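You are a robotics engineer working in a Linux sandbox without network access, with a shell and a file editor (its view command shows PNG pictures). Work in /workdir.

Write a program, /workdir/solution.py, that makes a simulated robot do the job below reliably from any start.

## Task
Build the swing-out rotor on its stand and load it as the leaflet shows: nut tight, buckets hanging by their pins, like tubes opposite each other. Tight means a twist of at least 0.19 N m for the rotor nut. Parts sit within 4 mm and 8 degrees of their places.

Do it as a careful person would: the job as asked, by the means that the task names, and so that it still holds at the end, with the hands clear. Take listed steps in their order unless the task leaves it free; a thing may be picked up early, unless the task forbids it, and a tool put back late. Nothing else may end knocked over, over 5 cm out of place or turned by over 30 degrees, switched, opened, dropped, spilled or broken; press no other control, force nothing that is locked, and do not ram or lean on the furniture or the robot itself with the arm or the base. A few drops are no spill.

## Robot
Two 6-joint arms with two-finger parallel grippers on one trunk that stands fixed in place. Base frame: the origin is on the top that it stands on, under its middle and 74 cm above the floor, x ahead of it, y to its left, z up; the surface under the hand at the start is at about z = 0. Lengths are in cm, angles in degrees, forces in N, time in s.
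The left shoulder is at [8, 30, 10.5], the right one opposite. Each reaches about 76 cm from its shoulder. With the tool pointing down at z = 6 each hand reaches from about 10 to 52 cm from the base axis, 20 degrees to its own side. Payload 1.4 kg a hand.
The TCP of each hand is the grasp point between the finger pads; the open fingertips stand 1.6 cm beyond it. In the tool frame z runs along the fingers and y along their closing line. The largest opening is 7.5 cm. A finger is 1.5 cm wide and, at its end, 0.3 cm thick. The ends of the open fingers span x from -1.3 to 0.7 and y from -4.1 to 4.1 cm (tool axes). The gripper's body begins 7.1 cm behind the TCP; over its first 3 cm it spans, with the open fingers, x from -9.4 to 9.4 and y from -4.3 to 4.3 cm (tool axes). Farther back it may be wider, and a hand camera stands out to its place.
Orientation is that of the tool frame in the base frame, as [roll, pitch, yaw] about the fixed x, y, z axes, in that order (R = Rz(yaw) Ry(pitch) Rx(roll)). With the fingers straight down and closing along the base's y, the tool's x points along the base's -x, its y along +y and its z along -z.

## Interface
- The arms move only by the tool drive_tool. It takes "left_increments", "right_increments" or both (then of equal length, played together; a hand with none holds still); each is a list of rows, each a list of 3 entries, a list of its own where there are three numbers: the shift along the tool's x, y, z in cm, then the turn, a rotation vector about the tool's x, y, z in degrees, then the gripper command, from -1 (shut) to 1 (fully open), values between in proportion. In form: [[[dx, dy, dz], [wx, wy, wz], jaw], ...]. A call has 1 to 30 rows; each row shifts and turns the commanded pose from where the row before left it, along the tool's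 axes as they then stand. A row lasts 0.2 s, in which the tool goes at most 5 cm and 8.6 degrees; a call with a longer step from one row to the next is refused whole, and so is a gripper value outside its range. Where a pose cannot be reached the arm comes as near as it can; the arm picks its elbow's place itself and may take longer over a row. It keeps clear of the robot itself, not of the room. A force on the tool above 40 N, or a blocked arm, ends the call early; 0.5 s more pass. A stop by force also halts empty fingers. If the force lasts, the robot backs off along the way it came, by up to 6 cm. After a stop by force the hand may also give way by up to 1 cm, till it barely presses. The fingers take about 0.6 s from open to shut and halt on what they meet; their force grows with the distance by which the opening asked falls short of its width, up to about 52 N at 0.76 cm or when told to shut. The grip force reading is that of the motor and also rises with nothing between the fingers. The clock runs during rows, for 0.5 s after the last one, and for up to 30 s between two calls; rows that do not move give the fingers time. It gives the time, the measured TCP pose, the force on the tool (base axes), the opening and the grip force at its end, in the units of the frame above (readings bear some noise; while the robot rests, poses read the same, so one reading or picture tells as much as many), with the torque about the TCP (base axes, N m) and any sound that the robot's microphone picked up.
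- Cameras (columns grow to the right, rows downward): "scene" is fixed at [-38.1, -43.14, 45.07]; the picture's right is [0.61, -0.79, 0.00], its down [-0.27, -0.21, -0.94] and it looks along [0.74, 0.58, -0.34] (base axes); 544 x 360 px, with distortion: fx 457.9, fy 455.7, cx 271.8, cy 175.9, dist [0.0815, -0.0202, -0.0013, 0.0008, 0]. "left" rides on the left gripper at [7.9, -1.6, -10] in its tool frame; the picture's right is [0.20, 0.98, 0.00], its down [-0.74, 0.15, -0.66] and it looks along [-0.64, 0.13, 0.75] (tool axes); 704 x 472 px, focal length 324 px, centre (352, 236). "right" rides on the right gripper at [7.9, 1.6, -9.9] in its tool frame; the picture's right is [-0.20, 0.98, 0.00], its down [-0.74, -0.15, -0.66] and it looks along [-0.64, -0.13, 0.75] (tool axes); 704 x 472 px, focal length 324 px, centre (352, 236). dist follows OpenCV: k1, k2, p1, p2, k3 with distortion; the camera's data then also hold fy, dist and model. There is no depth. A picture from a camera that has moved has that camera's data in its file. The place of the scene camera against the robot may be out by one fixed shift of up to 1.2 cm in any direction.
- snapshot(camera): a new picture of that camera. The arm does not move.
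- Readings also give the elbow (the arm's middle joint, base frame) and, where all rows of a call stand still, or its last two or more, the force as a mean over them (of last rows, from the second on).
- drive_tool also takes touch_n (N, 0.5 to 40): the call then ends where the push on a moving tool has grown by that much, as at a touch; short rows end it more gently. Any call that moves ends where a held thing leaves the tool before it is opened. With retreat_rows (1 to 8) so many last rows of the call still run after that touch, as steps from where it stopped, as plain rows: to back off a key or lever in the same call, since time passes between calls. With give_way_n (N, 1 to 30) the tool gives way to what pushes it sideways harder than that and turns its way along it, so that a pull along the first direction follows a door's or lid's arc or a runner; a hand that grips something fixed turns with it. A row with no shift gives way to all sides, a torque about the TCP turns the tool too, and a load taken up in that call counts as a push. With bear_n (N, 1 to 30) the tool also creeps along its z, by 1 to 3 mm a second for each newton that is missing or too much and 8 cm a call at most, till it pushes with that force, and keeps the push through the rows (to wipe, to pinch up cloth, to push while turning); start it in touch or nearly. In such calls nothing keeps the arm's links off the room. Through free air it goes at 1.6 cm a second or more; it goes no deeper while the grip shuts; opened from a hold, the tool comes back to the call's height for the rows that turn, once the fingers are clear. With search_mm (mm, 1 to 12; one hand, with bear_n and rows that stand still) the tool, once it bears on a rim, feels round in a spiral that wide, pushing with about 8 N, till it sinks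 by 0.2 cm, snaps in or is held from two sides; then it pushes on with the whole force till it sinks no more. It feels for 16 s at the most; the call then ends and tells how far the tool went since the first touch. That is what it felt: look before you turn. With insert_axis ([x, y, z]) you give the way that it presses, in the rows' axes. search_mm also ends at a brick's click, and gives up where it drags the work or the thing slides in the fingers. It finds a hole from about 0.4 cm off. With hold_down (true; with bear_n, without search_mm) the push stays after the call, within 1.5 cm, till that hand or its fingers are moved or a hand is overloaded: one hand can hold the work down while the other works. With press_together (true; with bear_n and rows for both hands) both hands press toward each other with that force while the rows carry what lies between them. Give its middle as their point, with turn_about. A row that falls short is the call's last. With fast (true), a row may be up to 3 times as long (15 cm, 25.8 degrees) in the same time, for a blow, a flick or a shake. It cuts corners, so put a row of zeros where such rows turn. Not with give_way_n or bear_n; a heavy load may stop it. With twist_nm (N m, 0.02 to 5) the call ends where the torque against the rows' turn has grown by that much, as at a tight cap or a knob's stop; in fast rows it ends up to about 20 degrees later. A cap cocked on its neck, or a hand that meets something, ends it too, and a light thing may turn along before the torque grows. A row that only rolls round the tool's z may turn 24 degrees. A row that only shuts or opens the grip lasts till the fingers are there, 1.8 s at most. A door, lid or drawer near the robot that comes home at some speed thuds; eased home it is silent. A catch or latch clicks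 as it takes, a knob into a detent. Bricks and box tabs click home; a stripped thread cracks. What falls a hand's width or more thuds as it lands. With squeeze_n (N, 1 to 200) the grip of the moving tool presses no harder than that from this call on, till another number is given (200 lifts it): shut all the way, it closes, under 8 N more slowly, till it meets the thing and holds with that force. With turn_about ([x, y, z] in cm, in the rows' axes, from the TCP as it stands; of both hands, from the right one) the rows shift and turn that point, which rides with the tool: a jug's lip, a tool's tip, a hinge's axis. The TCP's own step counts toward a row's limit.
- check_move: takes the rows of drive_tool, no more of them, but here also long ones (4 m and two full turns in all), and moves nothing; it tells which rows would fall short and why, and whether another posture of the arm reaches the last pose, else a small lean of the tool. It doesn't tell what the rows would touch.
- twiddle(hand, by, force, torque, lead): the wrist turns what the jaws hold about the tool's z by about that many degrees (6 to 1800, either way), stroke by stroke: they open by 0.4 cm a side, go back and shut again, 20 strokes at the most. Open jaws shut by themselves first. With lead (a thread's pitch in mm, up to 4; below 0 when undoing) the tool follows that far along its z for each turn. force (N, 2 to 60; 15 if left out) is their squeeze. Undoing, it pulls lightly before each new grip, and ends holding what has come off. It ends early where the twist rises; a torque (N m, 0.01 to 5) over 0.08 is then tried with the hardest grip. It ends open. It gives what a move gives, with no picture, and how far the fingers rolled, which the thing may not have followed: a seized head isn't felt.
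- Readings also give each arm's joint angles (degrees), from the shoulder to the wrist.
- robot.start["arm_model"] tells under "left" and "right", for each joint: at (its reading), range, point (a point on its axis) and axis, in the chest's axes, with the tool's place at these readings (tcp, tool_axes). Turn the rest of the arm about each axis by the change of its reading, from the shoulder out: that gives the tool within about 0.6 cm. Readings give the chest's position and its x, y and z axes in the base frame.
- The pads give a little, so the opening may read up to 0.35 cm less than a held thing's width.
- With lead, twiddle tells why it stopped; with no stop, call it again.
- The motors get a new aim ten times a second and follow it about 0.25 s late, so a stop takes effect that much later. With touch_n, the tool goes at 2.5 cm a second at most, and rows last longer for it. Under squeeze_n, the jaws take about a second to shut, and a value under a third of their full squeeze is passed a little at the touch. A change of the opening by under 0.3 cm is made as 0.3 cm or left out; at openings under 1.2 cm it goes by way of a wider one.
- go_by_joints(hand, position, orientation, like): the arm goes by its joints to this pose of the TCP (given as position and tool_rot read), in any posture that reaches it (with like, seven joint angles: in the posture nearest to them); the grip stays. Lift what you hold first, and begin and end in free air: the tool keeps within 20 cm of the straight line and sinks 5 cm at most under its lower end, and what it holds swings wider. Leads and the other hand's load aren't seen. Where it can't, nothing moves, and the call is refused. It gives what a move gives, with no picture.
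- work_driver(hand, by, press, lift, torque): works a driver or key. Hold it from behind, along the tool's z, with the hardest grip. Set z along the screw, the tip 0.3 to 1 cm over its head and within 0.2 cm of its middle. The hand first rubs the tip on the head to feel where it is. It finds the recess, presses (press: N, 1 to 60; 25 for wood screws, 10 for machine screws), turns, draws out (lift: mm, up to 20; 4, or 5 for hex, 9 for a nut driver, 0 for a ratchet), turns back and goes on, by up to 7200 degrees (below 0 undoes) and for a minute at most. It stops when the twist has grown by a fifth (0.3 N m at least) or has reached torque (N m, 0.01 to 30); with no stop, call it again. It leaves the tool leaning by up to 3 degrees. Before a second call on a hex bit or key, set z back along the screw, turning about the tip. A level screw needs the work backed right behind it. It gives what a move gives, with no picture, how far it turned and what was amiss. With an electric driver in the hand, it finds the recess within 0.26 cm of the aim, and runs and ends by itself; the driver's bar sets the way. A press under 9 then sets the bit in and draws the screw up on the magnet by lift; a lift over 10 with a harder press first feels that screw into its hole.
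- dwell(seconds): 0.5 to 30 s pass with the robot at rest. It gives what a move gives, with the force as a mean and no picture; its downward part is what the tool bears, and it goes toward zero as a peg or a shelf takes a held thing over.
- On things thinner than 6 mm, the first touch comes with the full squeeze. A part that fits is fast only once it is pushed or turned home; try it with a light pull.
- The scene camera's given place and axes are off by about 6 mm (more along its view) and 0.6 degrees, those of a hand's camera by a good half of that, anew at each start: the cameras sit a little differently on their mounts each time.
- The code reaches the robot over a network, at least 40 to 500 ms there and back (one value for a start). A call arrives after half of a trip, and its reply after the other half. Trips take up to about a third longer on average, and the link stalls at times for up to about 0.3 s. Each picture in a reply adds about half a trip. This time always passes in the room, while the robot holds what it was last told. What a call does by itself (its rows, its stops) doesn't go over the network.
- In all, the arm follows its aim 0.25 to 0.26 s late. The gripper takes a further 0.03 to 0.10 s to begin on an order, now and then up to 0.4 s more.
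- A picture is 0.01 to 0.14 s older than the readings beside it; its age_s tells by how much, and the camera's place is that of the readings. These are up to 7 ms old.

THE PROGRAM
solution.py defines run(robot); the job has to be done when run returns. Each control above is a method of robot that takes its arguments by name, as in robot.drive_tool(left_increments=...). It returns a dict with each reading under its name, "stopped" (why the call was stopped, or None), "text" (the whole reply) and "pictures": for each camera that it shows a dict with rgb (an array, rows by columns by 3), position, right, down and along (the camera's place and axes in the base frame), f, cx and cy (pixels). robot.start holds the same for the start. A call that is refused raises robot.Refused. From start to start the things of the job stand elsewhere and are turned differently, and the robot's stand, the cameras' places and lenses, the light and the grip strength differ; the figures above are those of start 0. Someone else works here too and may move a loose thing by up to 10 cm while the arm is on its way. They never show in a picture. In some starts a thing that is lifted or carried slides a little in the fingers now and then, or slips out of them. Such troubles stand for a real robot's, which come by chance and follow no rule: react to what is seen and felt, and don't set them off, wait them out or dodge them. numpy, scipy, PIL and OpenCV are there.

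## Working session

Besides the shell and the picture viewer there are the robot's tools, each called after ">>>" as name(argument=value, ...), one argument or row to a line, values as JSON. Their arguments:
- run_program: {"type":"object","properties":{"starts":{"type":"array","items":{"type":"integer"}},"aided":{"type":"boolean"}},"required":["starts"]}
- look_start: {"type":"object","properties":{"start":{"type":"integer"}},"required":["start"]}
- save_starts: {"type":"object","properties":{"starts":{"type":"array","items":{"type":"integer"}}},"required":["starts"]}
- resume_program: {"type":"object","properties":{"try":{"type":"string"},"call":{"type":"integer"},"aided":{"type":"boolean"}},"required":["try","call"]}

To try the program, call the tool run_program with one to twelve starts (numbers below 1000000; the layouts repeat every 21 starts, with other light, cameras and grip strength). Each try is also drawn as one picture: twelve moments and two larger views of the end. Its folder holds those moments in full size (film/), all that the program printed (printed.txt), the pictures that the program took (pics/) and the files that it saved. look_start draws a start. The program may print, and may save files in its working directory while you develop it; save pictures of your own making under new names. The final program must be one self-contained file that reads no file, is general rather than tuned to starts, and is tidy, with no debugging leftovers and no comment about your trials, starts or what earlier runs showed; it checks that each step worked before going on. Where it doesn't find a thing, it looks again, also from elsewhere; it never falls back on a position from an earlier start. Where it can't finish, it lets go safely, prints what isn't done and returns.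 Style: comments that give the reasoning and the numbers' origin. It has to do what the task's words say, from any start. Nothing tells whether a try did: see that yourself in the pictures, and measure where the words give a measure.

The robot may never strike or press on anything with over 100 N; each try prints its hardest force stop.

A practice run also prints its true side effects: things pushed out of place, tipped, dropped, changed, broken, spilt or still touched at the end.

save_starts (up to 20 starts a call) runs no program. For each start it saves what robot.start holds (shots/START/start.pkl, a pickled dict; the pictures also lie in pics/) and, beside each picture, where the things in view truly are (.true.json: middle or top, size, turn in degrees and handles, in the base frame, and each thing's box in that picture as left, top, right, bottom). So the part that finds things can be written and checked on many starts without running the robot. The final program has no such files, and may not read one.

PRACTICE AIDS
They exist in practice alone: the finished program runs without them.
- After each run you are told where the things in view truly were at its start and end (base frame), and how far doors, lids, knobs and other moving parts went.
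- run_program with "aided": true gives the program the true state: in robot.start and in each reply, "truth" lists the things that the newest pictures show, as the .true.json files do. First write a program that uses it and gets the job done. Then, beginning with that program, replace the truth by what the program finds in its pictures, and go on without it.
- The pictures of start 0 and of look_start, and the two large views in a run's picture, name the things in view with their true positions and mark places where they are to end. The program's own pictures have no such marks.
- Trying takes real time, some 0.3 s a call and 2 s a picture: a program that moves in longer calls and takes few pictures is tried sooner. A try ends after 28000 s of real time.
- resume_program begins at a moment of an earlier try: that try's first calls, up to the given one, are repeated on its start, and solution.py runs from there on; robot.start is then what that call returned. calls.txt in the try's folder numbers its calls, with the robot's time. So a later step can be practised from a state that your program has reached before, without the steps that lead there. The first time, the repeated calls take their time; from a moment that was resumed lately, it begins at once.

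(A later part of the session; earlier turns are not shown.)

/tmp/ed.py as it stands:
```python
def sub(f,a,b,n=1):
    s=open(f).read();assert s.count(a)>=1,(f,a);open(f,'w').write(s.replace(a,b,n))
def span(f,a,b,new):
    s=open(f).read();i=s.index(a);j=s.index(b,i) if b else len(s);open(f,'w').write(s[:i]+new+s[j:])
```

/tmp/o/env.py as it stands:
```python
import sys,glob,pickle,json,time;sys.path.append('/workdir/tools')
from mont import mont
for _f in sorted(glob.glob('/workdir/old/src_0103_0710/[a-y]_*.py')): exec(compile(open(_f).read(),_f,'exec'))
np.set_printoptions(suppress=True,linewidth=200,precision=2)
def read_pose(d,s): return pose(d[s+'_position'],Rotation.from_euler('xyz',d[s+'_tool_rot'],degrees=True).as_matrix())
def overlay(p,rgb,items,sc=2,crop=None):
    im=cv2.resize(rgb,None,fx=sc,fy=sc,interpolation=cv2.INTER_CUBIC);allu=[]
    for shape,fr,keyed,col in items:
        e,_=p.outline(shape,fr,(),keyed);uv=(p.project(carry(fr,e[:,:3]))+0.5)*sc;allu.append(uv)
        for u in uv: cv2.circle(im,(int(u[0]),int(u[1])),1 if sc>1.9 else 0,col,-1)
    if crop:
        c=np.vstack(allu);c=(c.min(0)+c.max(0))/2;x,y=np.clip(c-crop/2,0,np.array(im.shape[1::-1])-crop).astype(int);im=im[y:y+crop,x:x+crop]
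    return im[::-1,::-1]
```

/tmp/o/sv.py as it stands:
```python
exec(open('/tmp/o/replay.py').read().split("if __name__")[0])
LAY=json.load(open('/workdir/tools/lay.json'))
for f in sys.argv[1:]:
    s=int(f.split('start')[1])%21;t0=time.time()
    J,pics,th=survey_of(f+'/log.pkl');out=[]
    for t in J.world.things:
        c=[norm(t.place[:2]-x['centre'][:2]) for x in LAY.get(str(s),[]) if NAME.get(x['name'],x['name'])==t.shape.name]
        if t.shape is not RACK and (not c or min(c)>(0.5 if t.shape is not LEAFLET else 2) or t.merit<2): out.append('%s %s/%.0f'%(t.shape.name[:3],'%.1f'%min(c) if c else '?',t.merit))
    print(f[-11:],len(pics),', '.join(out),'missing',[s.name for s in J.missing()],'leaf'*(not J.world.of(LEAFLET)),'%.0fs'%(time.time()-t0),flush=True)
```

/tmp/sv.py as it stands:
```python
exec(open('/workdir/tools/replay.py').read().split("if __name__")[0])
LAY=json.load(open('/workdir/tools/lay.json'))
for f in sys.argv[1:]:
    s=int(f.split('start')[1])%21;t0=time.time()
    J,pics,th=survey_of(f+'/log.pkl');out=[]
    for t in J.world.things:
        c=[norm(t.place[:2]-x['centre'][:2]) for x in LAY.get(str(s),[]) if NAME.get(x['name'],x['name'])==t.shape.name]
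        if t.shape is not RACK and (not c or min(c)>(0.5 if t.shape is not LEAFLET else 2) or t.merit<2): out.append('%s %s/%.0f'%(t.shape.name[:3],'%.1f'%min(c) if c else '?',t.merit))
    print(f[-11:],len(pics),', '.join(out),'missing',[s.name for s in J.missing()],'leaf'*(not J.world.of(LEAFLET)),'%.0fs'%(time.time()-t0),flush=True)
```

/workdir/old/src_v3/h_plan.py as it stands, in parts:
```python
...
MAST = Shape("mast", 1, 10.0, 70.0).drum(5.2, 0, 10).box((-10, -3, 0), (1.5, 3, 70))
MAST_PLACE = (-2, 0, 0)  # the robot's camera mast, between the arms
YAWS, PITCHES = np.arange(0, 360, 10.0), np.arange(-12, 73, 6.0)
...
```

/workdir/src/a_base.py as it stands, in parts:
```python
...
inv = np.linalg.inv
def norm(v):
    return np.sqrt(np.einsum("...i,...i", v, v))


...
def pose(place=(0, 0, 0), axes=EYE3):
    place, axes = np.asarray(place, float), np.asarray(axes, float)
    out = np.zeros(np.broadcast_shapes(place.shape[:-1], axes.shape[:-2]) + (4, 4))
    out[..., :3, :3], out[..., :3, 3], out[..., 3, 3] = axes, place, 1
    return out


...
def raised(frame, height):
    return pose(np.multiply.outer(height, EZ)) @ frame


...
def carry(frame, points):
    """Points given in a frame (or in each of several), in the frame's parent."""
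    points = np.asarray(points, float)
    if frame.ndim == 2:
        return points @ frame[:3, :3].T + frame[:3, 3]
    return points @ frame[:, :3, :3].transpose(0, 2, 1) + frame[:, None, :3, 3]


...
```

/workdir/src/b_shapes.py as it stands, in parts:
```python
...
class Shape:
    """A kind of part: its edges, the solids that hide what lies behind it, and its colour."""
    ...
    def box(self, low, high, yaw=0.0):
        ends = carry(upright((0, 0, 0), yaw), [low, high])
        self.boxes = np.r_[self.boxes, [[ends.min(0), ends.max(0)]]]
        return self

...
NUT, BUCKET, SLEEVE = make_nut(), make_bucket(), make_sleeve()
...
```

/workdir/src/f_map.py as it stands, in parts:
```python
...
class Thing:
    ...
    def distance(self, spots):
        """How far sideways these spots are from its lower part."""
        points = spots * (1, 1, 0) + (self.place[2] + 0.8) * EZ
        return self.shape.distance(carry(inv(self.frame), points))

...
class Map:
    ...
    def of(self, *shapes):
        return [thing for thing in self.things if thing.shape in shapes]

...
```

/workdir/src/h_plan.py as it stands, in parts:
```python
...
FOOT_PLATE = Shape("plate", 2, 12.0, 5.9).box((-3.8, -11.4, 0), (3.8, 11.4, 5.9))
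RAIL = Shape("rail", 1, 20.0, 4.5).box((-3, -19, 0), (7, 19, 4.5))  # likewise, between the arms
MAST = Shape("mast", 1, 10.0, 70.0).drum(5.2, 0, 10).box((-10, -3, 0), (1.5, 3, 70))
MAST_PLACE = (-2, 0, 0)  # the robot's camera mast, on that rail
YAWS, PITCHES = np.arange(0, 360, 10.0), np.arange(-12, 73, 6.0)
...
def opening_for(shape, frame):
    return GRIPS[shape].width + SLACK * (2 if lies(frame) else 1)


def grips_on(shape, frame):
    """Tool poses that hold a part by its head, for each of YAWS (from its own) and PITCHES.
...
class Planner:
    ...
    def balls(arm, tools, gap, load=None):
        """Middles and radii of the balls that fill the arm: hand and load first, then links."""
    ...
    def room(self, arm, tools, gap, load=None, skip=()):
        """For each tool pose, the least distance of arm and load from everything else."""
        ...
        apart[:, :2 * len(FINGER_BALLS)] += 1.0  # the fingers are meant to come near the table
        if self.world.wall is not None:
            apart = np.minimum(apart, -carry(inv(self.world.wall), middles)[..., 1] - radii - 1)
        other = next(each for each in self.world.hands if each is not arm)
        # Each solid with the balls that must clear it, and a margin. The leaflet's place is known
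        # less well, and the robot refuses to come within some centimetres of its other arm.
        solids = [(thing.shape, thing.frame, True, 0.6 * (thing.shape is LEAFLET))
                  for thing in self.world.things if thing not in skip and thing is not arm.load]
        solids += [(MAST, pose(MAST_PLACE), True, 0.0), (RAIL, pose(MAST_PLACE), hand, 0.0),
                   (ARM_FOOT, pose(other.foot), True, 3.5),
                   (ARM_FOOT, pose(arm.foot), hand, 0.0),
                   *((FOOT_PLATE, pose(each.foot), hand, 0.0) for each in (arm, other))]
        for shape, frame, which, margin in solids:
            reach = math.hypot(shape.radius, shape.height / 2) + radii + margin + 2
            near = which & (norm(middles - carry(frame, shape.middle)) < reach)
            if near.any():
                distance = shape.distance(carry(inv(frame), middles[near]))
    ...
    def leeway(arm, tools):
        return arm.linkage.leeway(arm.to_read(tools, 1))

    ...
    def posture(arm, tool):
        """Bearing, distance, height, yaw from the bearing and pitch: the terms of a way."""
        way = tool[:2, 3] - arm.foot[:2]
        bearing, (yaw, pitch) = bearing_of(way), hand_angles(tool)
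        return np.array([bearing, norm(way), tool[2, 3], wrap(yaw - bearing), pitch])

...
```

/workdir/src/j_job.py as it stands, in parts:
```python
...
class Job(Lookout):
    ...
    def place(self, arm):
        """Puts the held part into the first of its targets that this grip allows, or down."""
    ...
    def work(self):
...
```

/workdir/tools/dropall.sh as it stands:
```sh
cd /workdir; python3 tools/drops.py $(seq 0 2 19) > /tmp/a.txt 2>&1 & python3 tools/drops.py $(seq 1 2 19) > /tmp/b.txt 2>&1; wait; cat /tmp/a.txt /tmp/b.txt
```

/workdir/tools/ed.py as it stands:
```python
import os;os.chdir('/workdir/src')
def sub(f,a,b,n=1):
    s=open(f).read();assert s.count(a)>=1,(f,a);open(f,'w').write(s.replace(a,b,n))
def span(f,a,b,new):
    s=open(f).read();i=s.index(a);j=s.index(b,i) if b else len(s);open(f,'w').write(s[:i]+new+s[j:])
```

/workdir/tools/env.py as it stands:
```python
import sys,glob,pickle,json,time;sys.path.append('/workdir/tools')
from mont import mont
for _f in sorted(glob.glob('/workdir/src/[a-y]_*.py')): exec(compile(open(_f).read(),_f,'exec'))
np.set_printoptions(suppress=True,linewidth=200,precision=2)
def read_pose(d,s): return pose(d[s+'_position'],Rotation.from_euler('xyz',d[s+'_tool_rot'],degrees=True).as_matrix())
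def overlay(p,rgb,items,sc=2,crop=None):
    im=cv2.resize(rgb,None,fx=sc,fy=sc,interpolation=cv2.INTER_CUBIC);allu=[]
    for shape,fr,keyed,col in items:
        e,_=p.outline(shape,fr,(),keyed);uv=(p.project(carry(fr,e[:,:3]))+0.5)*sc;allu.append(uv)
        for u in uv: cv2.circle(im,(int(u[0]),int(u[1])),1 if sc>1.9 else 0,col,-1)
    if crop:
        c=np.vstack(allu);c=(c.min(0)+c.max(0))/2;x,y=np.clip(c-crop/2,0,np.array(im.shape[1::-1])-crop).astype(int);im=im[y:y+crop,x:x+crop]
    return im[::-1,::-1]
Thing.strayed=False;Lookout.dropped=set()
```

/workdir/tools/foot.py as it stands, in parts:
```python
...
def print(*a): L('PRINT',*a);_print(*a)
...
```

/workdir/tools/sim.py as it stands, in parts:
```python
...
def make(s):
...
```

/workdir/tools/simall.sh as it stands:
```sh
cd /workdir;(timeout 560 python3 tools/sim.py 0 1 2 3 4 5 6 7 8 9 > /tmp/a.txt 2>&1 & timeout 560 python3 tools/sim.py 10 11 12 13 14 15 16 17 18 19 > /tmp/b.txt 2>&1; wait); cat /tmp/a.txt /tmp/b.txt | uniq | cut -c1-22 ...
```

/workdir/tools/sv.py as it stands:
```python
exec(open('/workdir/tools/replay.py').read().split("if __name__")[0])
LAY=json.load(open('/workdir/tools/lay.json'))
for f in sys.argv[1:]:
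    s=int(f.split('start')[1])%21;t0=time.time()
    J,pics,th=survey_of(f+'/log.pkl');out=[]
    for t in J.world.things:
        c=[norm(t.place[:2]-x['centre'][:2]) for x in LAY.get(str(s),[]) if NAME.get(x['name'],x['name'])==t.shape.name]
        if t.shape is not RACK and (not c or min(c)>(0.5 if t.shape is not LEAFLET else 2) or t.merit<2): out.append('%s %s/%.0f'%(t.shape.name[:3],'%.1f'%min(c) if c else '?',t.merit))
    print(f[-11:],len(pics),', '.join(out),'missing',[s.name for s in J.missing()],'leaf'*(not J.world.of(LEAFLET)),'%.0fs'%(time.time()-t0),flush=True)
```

```bash
cd /workdir && cat tools/sim.py; sed -n 65,70p tools/foot.py
```

```text
# kinematic dry run of the whole job on a saved layout
exec(open('/workdir/tools/env.py').read())
things=lambda s:json.load(open('/workdir/tools/lay.json'))[str(s)]
NAME={'rotor stand':STAND,'swing bucket':BUCKET,'tube sleeve':SLEEVE,'thick washer':WASHER,'rotor nut':NUT,'collar':COLLAR,'rotor':ROTOR,'red tube':RED_TUBE,'yellow tube':YELLOW_TUBE,'leaflet':LEAFLET}
V='-v' in sys.argv
class R:
    class Refused(Exception): pass
def play(self,aims,openings=None,**o):
    self.parked=False;self.aim=self.read=aims[-1]
    self.gap=self.opening if self.opening>0 else getattr(self,'w',0.0);self.reply={self.side+'_contact_force':[0,0,0],self.side+'_ft_torque':[0,0,0],'stopped':None}
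Arm.play=play;Arm.reset_aim=lambda s:None;Arm.reaches=lambda *a:True
Arm.arrive=lambda self,goal,*a,**k:self.play([goal])
class Dry(Job):
    def look(self,arm,*w):
        for t in w:
            if not t.turn_known and not lies(t.frame): t.turn_known=True
        return [True]*len(w)
    def search(self,*a): return True
    def lose(self,t): pass
    def pick(self,arm,thing,grip,*a):
        arm.w=GRIPS[thing.shape].width-0.1;self.pk=(thing.place.round().astype(int)[:2].tolist(),self.planner.posture(arm,grips_on(thing.shape,thing.frame)[grip]).round().astype(int)[[1,3,4]].tolist(),self.merits(arm,thing)[grip]);return Job.pick(self,arm,thing,grip,*a)
    def best_push(self,t,lift):
        r=self.bp=Job.best_push(self,t,lift);return r
    def nudge(self,t):
        if not Job.nudge(self,t): raise Stuck('unreached')
        arm,tool,sh=self.bp;m=carry(t.frame,t.shape.middle);way=unit(sh);L=norm(sh)-1;ax=t.frame[:3,2]*(1,1,0);ac=np.cross(ax,EZ)
        u=np.clip(np.cross(carry(tool,PAD)-m,way)[2]/(np.cross(ax,way)[2]+1e-6)/(t.shape.height/2),-.67,.67);al=np.r_[-1,0,1.]
        end=carry(t.frame,np.outer(1+al,t.shape.middle))+L*(way+np.outer((1+3*u*al)/(1+3*u*u)-1,ac)*(ac@way))
        t.local=pose((end[1]-m)*(1,1,0))@about(m,lies(t.frame)*(bearing_of(end[-1]-end[0])-bearing_of(t.frame[:3,2]))*EZ)@t.local;self.out.append('push%s%d'%(arm.side[0].upper(),hand_angles(tool)[1]))
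    def tighten(self):
        nut=self.world.of(NUT)[0];a,y,p,sw=self.stroke_for(nut);self.out.append('T%s%d/%d'%(a.side[0],PITCHES[p],sw));nut.local=pose(NUT_LEVEL*EZ);self.tight=True
    def let_go(self,arm,seat):
        t=arm.load;po=self.planner.posture(arm,arm.true()).round().astype(int)
        if V: print(' ',t.shape.name,arm.side[0],'from %s %s m%.1f'%self.pk,'->',seat.frame[:3,3].round(),po[[1,3,4]])
        self.out.append('%s%s%d%s'%(t.shape.name[0],arm.side[0].upper(),round(self.pk[1][2]),'' if seat.parent else '*'))
        L=arm.linkage;b=L.sign[2]*(L.solve(raised(arm.true(),seat.mouth)[None])[0][0,2]-L.zero[2])
        if b<45: self.out[-1]+='(b%d)'%b
        Job.let_go(self,arm,seat);arm.w=0
def make(s):
    r=R();r.start=pickle.load(open('/workdir/shots/%d/start.pkl'%s,'rb'));J=Dry(r);J.world=J.planner.world=Map(J.arms);J.out=[]
    for x in things(s):
        if x['name'] in NAME:
            sh=NAME[x['name']];t=J.world.add(sh,upright((*x['centre'][:2],TUBE_FOOT*(sh in TUBES)),x['yaw']),spread(.01,.1));t.turn_known=True
        if x['name']=='tube holder': J.world.add(RACK,upright((*x['centre'][:2],0),x['yaw']),spread(0,0))
    if not J.world.of(RACK): J.place_rack()
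    J.world.table=np.ones((len(TABLE_X),len(TABLE_Y)),np.float32);J.world.table[TABLE_X<-2]=-1
    d=pickle.load(open('/workdir/tools/tab/tab%d.pkl'%s,'rb'));k=list(d);J.world.table=d[k[0]];J.world.find_wall()
    for a in J.arms: a.aim=a.read=J.planner.tools_at(a,[mirrored(a,PARKED)])[0];a.gap=a.opening=0.;a.parked=True
    J.lack=[sh.name[:3] for sh in J.missing()]+['leaf']*(not J.world.of(LEAFLET));return J
if __name__=='__main__':
  for s in [int(a) for a in sys.argv[1:] if a[0]!='-']:
    J=make(s);t0=time.time()
    try:
        if hasattr(Job,'clear_ahead'): J.clear_ahead()
        J.work()
    except (Trouble,Stuck) as e: J.out.append('FAIL %s'%e)
    print(s,J.world.of(STAND)[0].place[:2].round(),J.lack,' '.join(J.out),'%.0fs'%(time.time()-t0),flush=True)
_play=Arm.play
def play(self,*a,**k):
    r=_play(self,*a,**k)
    if r: L('STOP',r,self.reply[self.side+'_ft_torque'],self.reply[self.side+'_contact_force'],'gap',self.gap,[l for l in self.reply['text'].split('\n') if 'reach' in l])
    return r
Arm.play=play
```

```bash
cd /workdir && cat > /tmp/t.py <<'E'
__name__='x';exec(open('/workdir/tools/sim.py').read())
for s in (3,8):
    J=make(s)
    try: J.work()
    except Stuck: pass
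    nut=J.world.of(NUT)[0];print(s,nut.place,[(t.shape.name,t.place[:2].round()) for t in J.world.things if norm(t.place-nut.place)<25])
    for arm in J.arms:
        tools=grips_on(NUT,nut.frame).reshape(-1,4,4);gap=opening_for(NUT,nut.frame)
        lw=np.minimum(J.planner.leeway(arm,tools),J.planner.leeway(arm,raised(tools,3)));room=np.minimum(*[J.planner.room(arm,raised(tools,h),gap,skip=[nut]) for h in (0,3)]);room[lw<1.5]=-9
        for k in np.argsort(-room)[:4]:
            m,r=J.planner.balls(arm,tools[k][None],gap)
            w=min((( (t.shape.distance(carry(inv(t.frame),m[0]))-r).min(),t.shape.name,(t.shape.distance(carry(inv(t.frame),m[0]))-r).argmin()) for t in J.world.things if t is not nut))
            print(arm.side,J.planner.posture(arm,tools[k]).round(),room[k].round(2),lw[k].round(),w)
E
python3 /tmp/t.py
```

```text
3 [ 5.7 -7.6  0. ] [('sleeve', array([28.,  0.])), ('sleeve', array([15.,  2.])), ('sleeve', array([18., -5.])), ('nut', array([ 6., -8.]))]
left [-90.  38.   2.  89.  -6.] -0.15 13.0 (np.float64(0.4493487412772992), 'sleeve', np.int64(35))
left [-91.  38.   2.  90.   0.] -0.3 13.0 (np.float64(1.6724613985410117), 'sleeve', np.int64(14))
left [-90.  38.   2.  99. -12.] -0.42 14.0 (np.float64(-0.07143111416520176), 'sleeve', np.int64(35))
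left [-90.  38.   2.  99.  -6.] -0.42 14.0 (np.float64(0.9960725061315885), 'sleeve', np.int64(35))
right [ 91.  22.   2. -92.  -6.] -0.15 21.0 (np.float64(0.4493487412772992), 'sleeve', np.int64(35))
right [ 91.  22.   2. -92.   0.] -0.3 21.0 (np.float64(1.6724613985410117), 'sleeve', np.int64(14))
right [89. 22.  2. 90. 36.] -0.37 9.0 (np.float64(0.19281285566673345), 'sleeve', np.int64(43))
right [ 91.  22.   2. -82.  -6.] -0.42 21.0 (np.float64(0.9960725061315885), 'sleeve', np.int64(35))
8 [ 1.  10.3  0. ] [('sleeve', array([ 8., -8.])), ('sleeve', array([17., -1.])), ('sleeve', array([25.,  8.])), ('nut', array([ 1., 10.]))]
left [-104.   20.    2.  -69.   -6.] -0.85 21.0 (np.float64(13.2566281062265), 'sleeve', np.int64(44))
left [-104.   20.    2.  -69.    0.] -0.85 21.0 (np.float64(12.602336729710064), 'sleeve', np.int64(44))
left [-104.   20.    2.  -69.    6.] -0.85 22.0 (np.float64(12.05747981666013), 'sleeve', np.int64(44))
left [-103.   20.    2.  -70.   12.] -0.85 22.0 (np.float64(11.073248860382296), 'sleeve', np.int64(44))
right [96. 40.  2. 61. 36.] -0.85 15.0 (np.float64(2.5330375483050904), 'sleeve', np.int64(44))
right [96. 40.  2. 61. 42.] -0.85 16.0 (np.float64(2.2070398706260788), 'sleeve', np.int64(44))
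right [96. 40.  2. 71. 24.] -0.85 13.0 (np.float64(4.234580796580998), 'sleeve', np.int64(44))
right [97. 40.  2. 70. 18.] -0.85 12.0 (np.float64(4.825136016891539), 'sleeve', np.int64(44))
```

```bash
cd /workdir && cat > /tmp/e.py <<'E'
exec(open('/workdir/tools/ed.py').read())
sub('h_plan.py','''RAIL = Shape("rail", 1, 20.0, 4.5).box((-3, -19, 0), (7, 19, 4.5))  # likewise, between the arms
''','')
sub('h_plan.py','mast, on that rail','mast, between the arms')
sub('h_plan.py',' (RAIL, pose(MAST_PLACE), hand, 0.0),','')
E
python3 /tmp/e.py; bash tools/simall.sh > /tmp/new.txt; mkdir -p /tmp/keep && cp src/*.py /tmp/keep/ && cp old/src_v3/*.py src/ && bash tools/simall.sh > /tmp/old.txt; cp /tmp/keep/*.py src/; diff <(sed 's/ [0-9]*s$//' /tmp/old.txt) <(sed 's/ [0-9]*s$//' /tmp/new.txt)
```

```text
(no output)
```

```bash
cd /workdir && cat tools/drops.py; time bash tools/dropall.sh | cut -c1-200
```

```text
# dry runs with a part dropped somewhere on its way: drops.py SEED layouts...
import sys,os,copy
os.environ['OMP_NUM_THREADS']=os.environ['OPENBLAS_NUM_THREADS']='1'
exec(open('/workdir/tools/sim.py').read().split("if __name__")[0])
SH=[v for v in globals().values() if isinstance(v,Shape)]
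class P(pickle.Pickler):
    def persistent_id(s,o): return o.name if isinstance(o,Shape) else 'R' if isinstance(o,R) else None
class U(pickle.Unpickler):
    def persistent_load(s,k): return R() if k=='R' else [v for v in SH if v.name==k][0]
def cases(s,rng):
    import io
    J=make(s);found=[];_f=Arm.follow
    def follow(arm,tools,opening=None):
        t=arm.load
        if t and len(tools)>3 and rng.random()<0.5:
            for _ in range(30):
                k=min(int(len(tools)*max(rng.uniform(-0.3,1),0)),len(tools)-1);sh=t.shape
                mid=carry(tools[k]@t.local,sh.middle)*(1,1,0)+rng.normal(0,2.5,3)*(1,1,0)
                if sh in (BUCKET,SLEEVE,*TUBES):
                    ax=sh.fallen.axes[rng.integers(36)];fr=pose(mid+3*ax*(1,1,0)+sh.fallen.level*EZ,rot(math.degrees(math.acos(ax[2]))*unit(np.cross(EZ,ax))))@pose(-sh.middle)
                    fr=fr@upright((0,0,0),math.degrees(math.atan2(ax[1],ax[0]))+rng.uniform(-30,30))
                else: fr=upright(mid,rng.uniform(0,360))
                pts=carry(fr,np.outer((0.1,0.5,1,1.5,1.9),sh.middle))
                solids=[(o.shape,o.frame) for o in J.world.things if o is not t]+[(MAST,pose(MAST_PLACE))]+[(ARM_FOOT,pose(a.linkage.base*(1,1,0))) for a in J.arms]
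                if all(o.distance(carry(inv(f),pts)).min()>sh.radius*0.9 for o,f in solids):
                    b=io.BytesIO();P(b).dump((J,t,arm));found.append((s,b.getvalue(),fr));break
        _f(arm,tools,opening)
    Arm.follow=follow;J.work();Arm.follow=_f;return found
def setup(case):
    import io
    s,b,fr=case;J,t,arm=U(io.BytesIO(b)).load();arm.load=None;arm.w=0;arm.gap=0;J.world.things.remove(t)
    t=J.world.add(t.shape,fr,spread(.01,.1));t.turn_known=not lies(fr) or not t.shape.period;J.out=[];J.target=None;return J,t
if __name__=='__main__':
  if sys.argv[1]=='make':
    for s in map(int,sys.argv[2:]): pickle.dump(cases(s,np.random.default_rng(s)),open('/workdir/tools/tab/drops%d.pkl'%s,'wb'))
  else:
    tot=collections.Counter()
    for s in [a for a in sys.argv[1:] if a[0]!='-']:
      only=s.split('.')[1:];s=int(s.split('.')[0])
      for i,case in enumerate(pickle.load(open('/workdir/tools/tab/drops%d.pkl'%s,'rb'))):
        if only and str(i) not in only: continue
        J,t=setup(case);fr=t.frame;why='';t0=time.time()
        shapes=TUBES if t.shape in TUBES else [t.shape]
        for k in range(12):
            try:
                if k and why: J.recover()
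                h=[a for a in J.arms if a.load]
                if h: J.place(h[0])
                elif not any(J.transfer(t,seat) for seat in J.seats_for(t.shape)[:2]):
                    if J.lacking(shapes)>1 and k<4: J.fit_one(shapes)
                    else: J.nudge(t)
            except Trouble as e: why=str(e)
            except Stuck as e: why=str(e);break
            if t.seat: break
        tot[t.shape.name[-6:],bool(t.seat)]+=1
        tot["downs"," "]+=sum("*" in o for o in J.out)
        if not t.seat or V or sum("*" in o for o in J.out)>3 or "push" in ' '.join(J.out):
            mid=carry(fr,t.shape.middle);near=min([(float(o.distance(mid[None])[0]),o.shape.name) for o in J.world.things if o is not t]+[(norm((mid-a.linkage.base)[:2])-5.6,'foot') for a in J.arms])
            print('ok' if t.seat else 'FAIL','%d.%d'%(s,i),t.shape.name,mid[:2].round(),'axis %.0f'%math.degrees(math.atan2(fr[1,2],fr[0,2])),'near %.1f %s'%near,why,' '.join(J.out),'%.0fs'%(time.time()-t0),flush=True)
    print(sorted(tot.items()))
ok 0.5 yellow tube [46. 18.] axis 35 near 3.2 bucket  yL48 rR48 rL54 pushL18 yL12* yL-30 2s
ok 0.6 red tube [37. 10.] axis -15 near 0.9 rotor  rR48 yL48 pushL0 rL0* rL-30 3s
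ok 2.7 sleeve [42.  6.] axis -25 near 2.9 rack  pushL11 pushL11 sR-18* sL18 2s
ok 2.9 red tube [30. 25.] axis -145 near 2.4 rotor  yL30 pushL42 rL-30* rL-36 2s
ok 2.10 yellow tube [27.  7.] axis 125 near 2.3 rotor  pushR42 yL0* yL-30 2s
FAIL 4.1 bucket [41. 10.] axis 105 near 0.6 rotor unreached bL18 bL18 bL36 2s
FAIL 4.6 sleeve [30. -0.] axis 135 near 0.8 rotor unreached sR24 sR42 2s
ok 4.9 yellow tube [45. 11.] axis -25 near 4.0 rotor  yL48 rR30(b43) rR48 pushL0 yL30* yL-30 2s
ok 10.9 yellow tube [ 44. -13.] axis -115 near 1.9 rack  yR30 rR24 rR42 pushR42 pushR-11 yR-36 2s
FAIL 18.2 nut [31.  9.] axis 0 near 1.6 sleeve unreached pushL-12 pushR36 2s
[(('bucket', False), 1), (('bucket', True), 24), (('collar', True), 4), (('d tube', True), 15), (('downs', ' '), 90), (('nut', False), 1), (('nut', True), 6), (('rotor', True), 7), (('sleeve', False),
FAIL 1.7 yellow tube [33. -0.] axis -165 near 0.4 rotor unreached yR30(b37) rR30 rR42(b43) pushL-6 5s
FAIL 1.8 red tube [32. 13.] axis -5 near 0.2 bucket unreached yR30(b39) pushL-11 4s
ok 5.2 sleeve [29.  5.] axis 145 near 3.6 rotor  sL18 sL24 sR36 pushR48 sL-12* sL-18* sL18 4s
FAIL 9.1 bucket [52. 17.] axis -75 near 3.5 leaflet unreached bL18 bL18 bL12 pushR48 2s
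FAIL 9.3 yellow tube [45.  8.] axis -105 near 2.8 rotor unreached yL30(b44) rL30 rL36 1s
ok 11.8 sleeve [30. 18.] axis -95 near 1.8 stand  sL36 sL24 sL24 pushL42 sL-24* sL-18* sL18 3s
ok 11.9 sleeve [  5. -17.] axis -55 near 7.5 foot  sL24 sL24 pushR0 sL24* sL-30* sL18 2s
FAIL 11.11 yellow tube [42.  9.] axis 35 near 0.0 bucket unreached yL36 rL36 rL36 2s
ok 15.5 bucket [32. 22.] axis -175 near 3.4 rotor  pushL-6 bL-30* bL-30* bL12 2s
[(('bucket', False), 1), (('bucket', True), 24), (('collar', True), 3), (('d tube', False), 1), (('d tube', True), 13), (('downs', ' '), 85), (('nut', True), 6), (('rotor', True), 5), (('sleeve', True
real	1m11.193s
user	2m17.049s
sys	0m0.808s
```

```bash
cd /workdir && awk 'length>100{print FILENAME":"FNR": "$0}' src/[a-j]_*.py; sed -n 128,270p src/b_shapes.py; timeout 500 python3 tools/sv.py runs/044_start21[0-5] 2>&1 | cut -c1-220
```

```text
src/c_picture.py:264:         """How well the edges that show a part's turn match: each found counts for it, else against."""

SHOULDER, SHAFT_TOP, STUD_TOP = 6.6, 10.25, 12.5  # heights on the stand
FORK_RADIUS, FORK_FLOOR, PIN_HEIGHT, PIN_RADIUS = 6.36, 0.4, 5.8, 0.3
BOSS = 0.6  # the height of the nut's
TUBE_FOOT = 0.6  # the height of a tube's tip in the rack
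PALE = ((0.018, 0.09), (0.0, 0.09))  # bare metal is neutral, and the table a little green


def make_stand():
    stand = Shape("stand", 1, 6.2, STUD_TOP, ((-0.14, 0.05), (0.05, 0.24), (-1.6, -0.5)), 90)
    stand.drum(6.2, 0, 1.2).circle(5.8, 1.62).drum(1.28, 2.9, SHOULDER + 0.05, (False, True))
    stand.solid(5.8, 0, 1.6).solid(1.7, 0, 2.3)
    stand.drum(0.375, SHAFT_TOP, STUD_TOP - 0.1, (False, False)).circle(0.3, STUD_TOP)
    stand.box((-0.67, -0.67, SHOULDER), (0.67, 0.67, SHAFT_TOP))
    for yaw in range(0, 360, 90):
        stand.path([(0.67, 0.67, SHOULDER + 0.05), (0.67, 0.67, SHAFT_TOP)], yaw)
        for z in (SHOULDER + 0.05, SHAFT_TOP):
            stand.path([(0.67, -0.67, z), (0.67, 0.67, z)], yaw)
    stand.inside = np.r_[ring(5.7, 1.2, 16), ring(3, 1.6, 8), ring(0.7, 5.5, 4)]
    stand.outside = np.r_[ring(6.8, 1.4, 6, 20, 70), ring(6.8, 1.4, 6, -90, 70),
                          ring(6.8, 0, 12, 90, 180)]
    return stand


def make_rotor():
    rotor = Shape("rotor", 1, 8.2, 2.6, (*PALE, (-0.55, 0.35)), 90, 0.13)
    rotor.drum(1.78, 1.2, 2.55, (False, False)).circle(1.72, 2.6)
    rotor.box((-3.6, -3.6, 0), (3.6, 3.6, 1.18))
    inside, outside = [], []
    for yaw in range(0, 360, 90):
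        rotor.path([(0.725, -0.725, 2.6), (0.725, 0.725, 2.6)], yaw)
        rotor.path([(3.6, -1.9, 1.18), (3.6, 1.9, 1.18)], yaw)
        for y, (x0, x1) in itertools.product((2.455, -2.455), ((3.6, 5.89), (6.83, 7.7))):
            block = np.add(corners((x1 - x0) / 2, 0.358, 1.16), ((x0 + x1) / 2, y, 0))
            rotor.path(block if x0 > 4 else block[[2, 3, 0, 1]], yaw)
            rotor.box((x0, y - 0.35, 0), (x1, y + 0.35, 1.16), yaw)
        turn = upright((0, 0, 0), yaw)
        inside += [carry(turn, [(x, y, 0.8) for x in (2.6, 4.4, 5.4, 7.2) for y in (2.45, -2.45)])]
        outside += [carry(turn, [(5.2, 0, 0.6), (6.4, 0.9, 0.6), (6.4, -0.9, 0.6), (7.6, 0, 0.6),
                                 (4.5, 4.5, 0.6), (6.5, 4, 0.6), (6.5, -4, 0.6), (9, 2.45, 0.6)])]
    rotor.inside, rotor.outside = np.vstack(inside), np.vstack(outside)
    return rotor


def make_nut():
    """A knurled disc on a boss. The boss and the mouths of the bore show which way up it is."""
    nut = Shape("nut", 1, 1.6, 1.8, (*RED, (-2.4, -0.7))).drum(1.56, BOSS, 1.8)
    nut.solid(0.82, 0, BOSS).wall(0.82, (0, BOSS), keyed=True)
    for radius, z in ((0.39, 1.8), (0.42, 0), (0.82, 0), (0.82, BOSS)):
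        nut.circle(radius, z, keyed=True)
    inside = [(1.1, 1.8), (1.1, 0.9)]
    return nut.probes(inside, 1.6, 1.6, bottom=0.3).topples((1.6, BOSS), (1.6, 1.8), inside)


def make_bucket():
    bucket = Shape("bucket", 4, 2.0, 8.0, ((-0.3, 0.3), (-0.3, 0.35), (-9, -0.8)), 180)
    bucket.drum(1.754, 0.1, 5.31, (True, False)).drum(2.0, 5.31, 8.0).circle(1.63, 8.0)
    for side in (90, -90):
        pin = pose(PIN_HEIGHT * EZ, rot(side * EX))
        bucket.wall(0.29, (2.0, 2.9), pin, True).circle(0.29, 2.9, pin, True)
    bucket.box((-0.18, -2.85, PIN_HEIGHT - 0.18), (0.18, 2.85, PIN_HEIGHT + 0.18))
    inside = [(1.3, 0.7), (1.3, 3), (1.5, 5.5), (1.5, 7.7)]
    return bucket.probes(inside, 1.75, 2.0).topples((1.754, 0.1), (2.0, 5.31), inside)


def make_sleeve():
    sleeve = Shape("sleeve", 4, 1.8, 8.6, ((-0.9, -0.18), (0.3, 0.9), (-2, 0.3)))
    sleeve.drum(1.463, 0.2, 7.25, (False, False)).drum(1.8, 7.25, 8.6).circle(0.864, 8.6)
    inside = [(1.0, 1), (1.0, 3.5), (1.0, 6), (1.35, 8.5)]
    return sleeve.probes(inside, 1.46, 1.8).topples((1.463, 0.2), (1.8, 7.25), inside)


def make_tube(name, filled_to, cap, cap_or_liquid):
    tube = Shape(name, 2, 1.1, 11.9, cap).drum(1.08, 10.69, 11.9).wall((0.24, 0.745), (0, 1.6))
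    # The outlines of the clear wall and of the liquid may blur into one, so only a core is solid.
    tube.wall(0.825, (2.0, 10.69)).wall(0.725, (1.8, filled_to)).circle(0.725, filled_to)
    tube.solid(0.6, 1.6, filled_to)
    tube.landmark, tube.level = 11.3 * EZ, tube.level + TUBE_FOOT
    inside, liquid = [(0.85, 10.9), (0.85, 11.7)], [(0.4, 2), (0.4, 4), (0.4, 5.8)]
    tube.topples((0.79, 1.6), (1.08, 10.69), liquid + inside, cap_or_liquid)
    return tube.probes(inside, 1.0, 1.0, bottom=10.7)


def make_leaflet():
    """An easel whose printed face looks along its own -y and leans back by 20 degrees."""
    leaflet = Shape("leaflet", 1, 23.0, 26.5, ((0.032, 0.13), (-0.06, 0.05), (-0.6, 0.7)), 360, 0.4)
    foot, top = np.array([0, -9.65, 0.05]), np.array([0, 0, 26.5])

    def face(across, up):
        return foot + up * (top - foot) + across * EX

    leaflet.path([face(-21, 0.7), face(-21, 0), face(21, 0), face(21, 0.7)])
    for up in np.arange(0.05, 1, 0.1):
        leaflet.box((-21, -9.65 * (1 - up) + 0.5, 0), (21, 9.65 * (1 - up), 26.5 * up))
    return leaflet


BRASS, RED = ((0.1, 0.45), (-1.6, -0.4)), ((0.55, 1.7), (-0.45, 0.15))
YELLOW = ((-0.02, 0.45), (-1.6, -0.4))  # when overexposed, it has as much green as red
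STAND, ROTOR, LEAFLET = make_stand(), make_rotor(), make_leaflet()
NUT, BUCKET, SLEEVE = make_nut(), make_bucket(), make_sleeve()
COLLAR = Shape("collar", 1, 1.7, 1.2, (*BRASS, (-1.5, 0.1))).drum(1.7, 0, 1.2).circle(1.12, 1.2)
COLLAR.probes([(1.4, 1.2), (1.4, 0.7)], 1.7, 1.7)
WASHER = Shape("washer", 1, 1.5, 0.8, (*PALE, (-0.3, 0.9))).drum(1.5, 0, 0.8).circle(0.42, 0.8)
WASHER.probes([(1.1, 0.8), (0.8, 0.8)], 1.5, 1.5)
RED_TUBE = make_tube("red tube", 6.2, (*RED, (-1.8, -0.3)),
                     ((0.2, 1.7), (-0.25, 0.2), (-1.8, -0.3)))
YELLOW_TUBE = make_tube("yellow tube", 9.2, (*YELLOW, (-0.7, 0.7)),
                        ((0.1, 0.45), (-1.6, -0.22), (-0.7, 0.7)))
TUBES = (RED_TUBE, YELLOW_TUBE)
TABLE = Shape("table", 1, 0.0, 0.0, ((-0.04, 0.022), (-0.045, 0.035), (-0.7, 0.5)))
RACK = Shape("rack", 1, 9.5, 7.0).box((-9, -3.1, 0), (9, 3.1, 7))
PARTS = (STAND, SLEEVE, BUCKET, ROTOR, *TUBES, NUT, COLLAR, WASHER)

# How each part is held: its width there, the lowest height on it that the fingertips may reach
# (clear of the table, the rotor's plate, the fork or the bucket's rim), and the squeeze in N.
Grip = collections.namedtuple("Grip", "width floor squeeze")
GRIPS = {COLLAR: Grip(3.4, 0.18, 20), ROTOR: Grip(3.6, 1.38, 35), WASHER: Grip(3.0, 0.14, 20),
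         NUT: Grip(3.2, 0.35, 20), BUCKET: Grip(4.0, 6.55, 25), SLEEVE: Grip(3.6, 7.45, 20),
         RED_TUBE: Grip(2.2, 10.3, 14), YELLOW_TUBE: Grip(2.2, 10.3, 14)}

# The fingers in the tool frame, as (x, distance outward from the pad, z).
OPEN = 7.5
FINGER_OUTLINE = np.array([(-3.377, 0, -2.3), (-0.724, 0, 1.392), (0.498, 0, 1.502),
                           (0.65, 0.233, 1.431), (0.74, 0.668, -1.405), (0.851, 2.06, -5.0)])
FINGER_SOLIDS = (np.r_[FINGER_OUTLINE[:5], [(0.75, 0, -2.3)]],
                 np.r_[FINGER_OUTLINE[[0, 4, 5]], [(0.85, 2.45, -6.1), (0.75, 0, -6.8),
                                                   (-9, 0, -6.5), (-4, 2.45, -6.8)]],
                 np.array(list(itertools.product((-7.5, -1), (-4.9, 2.6), (-6.1, -7.5)))))


def on_fingers(points, gap):
    return [(points + gap / 2 * EY) * (1, side, 1) for side in (1, -1)]


FINGERS = Shape("fingers", 1, 8.0, 0.0, period=360)
FINGERS.path(on_fingers(FINGER_OUTLINE, OPEN)[0]).path(on_fingers(FINGER_OUTLINE, OPEN)[1])

44_start214 21 lea 11.9/4 missing []  24s
```

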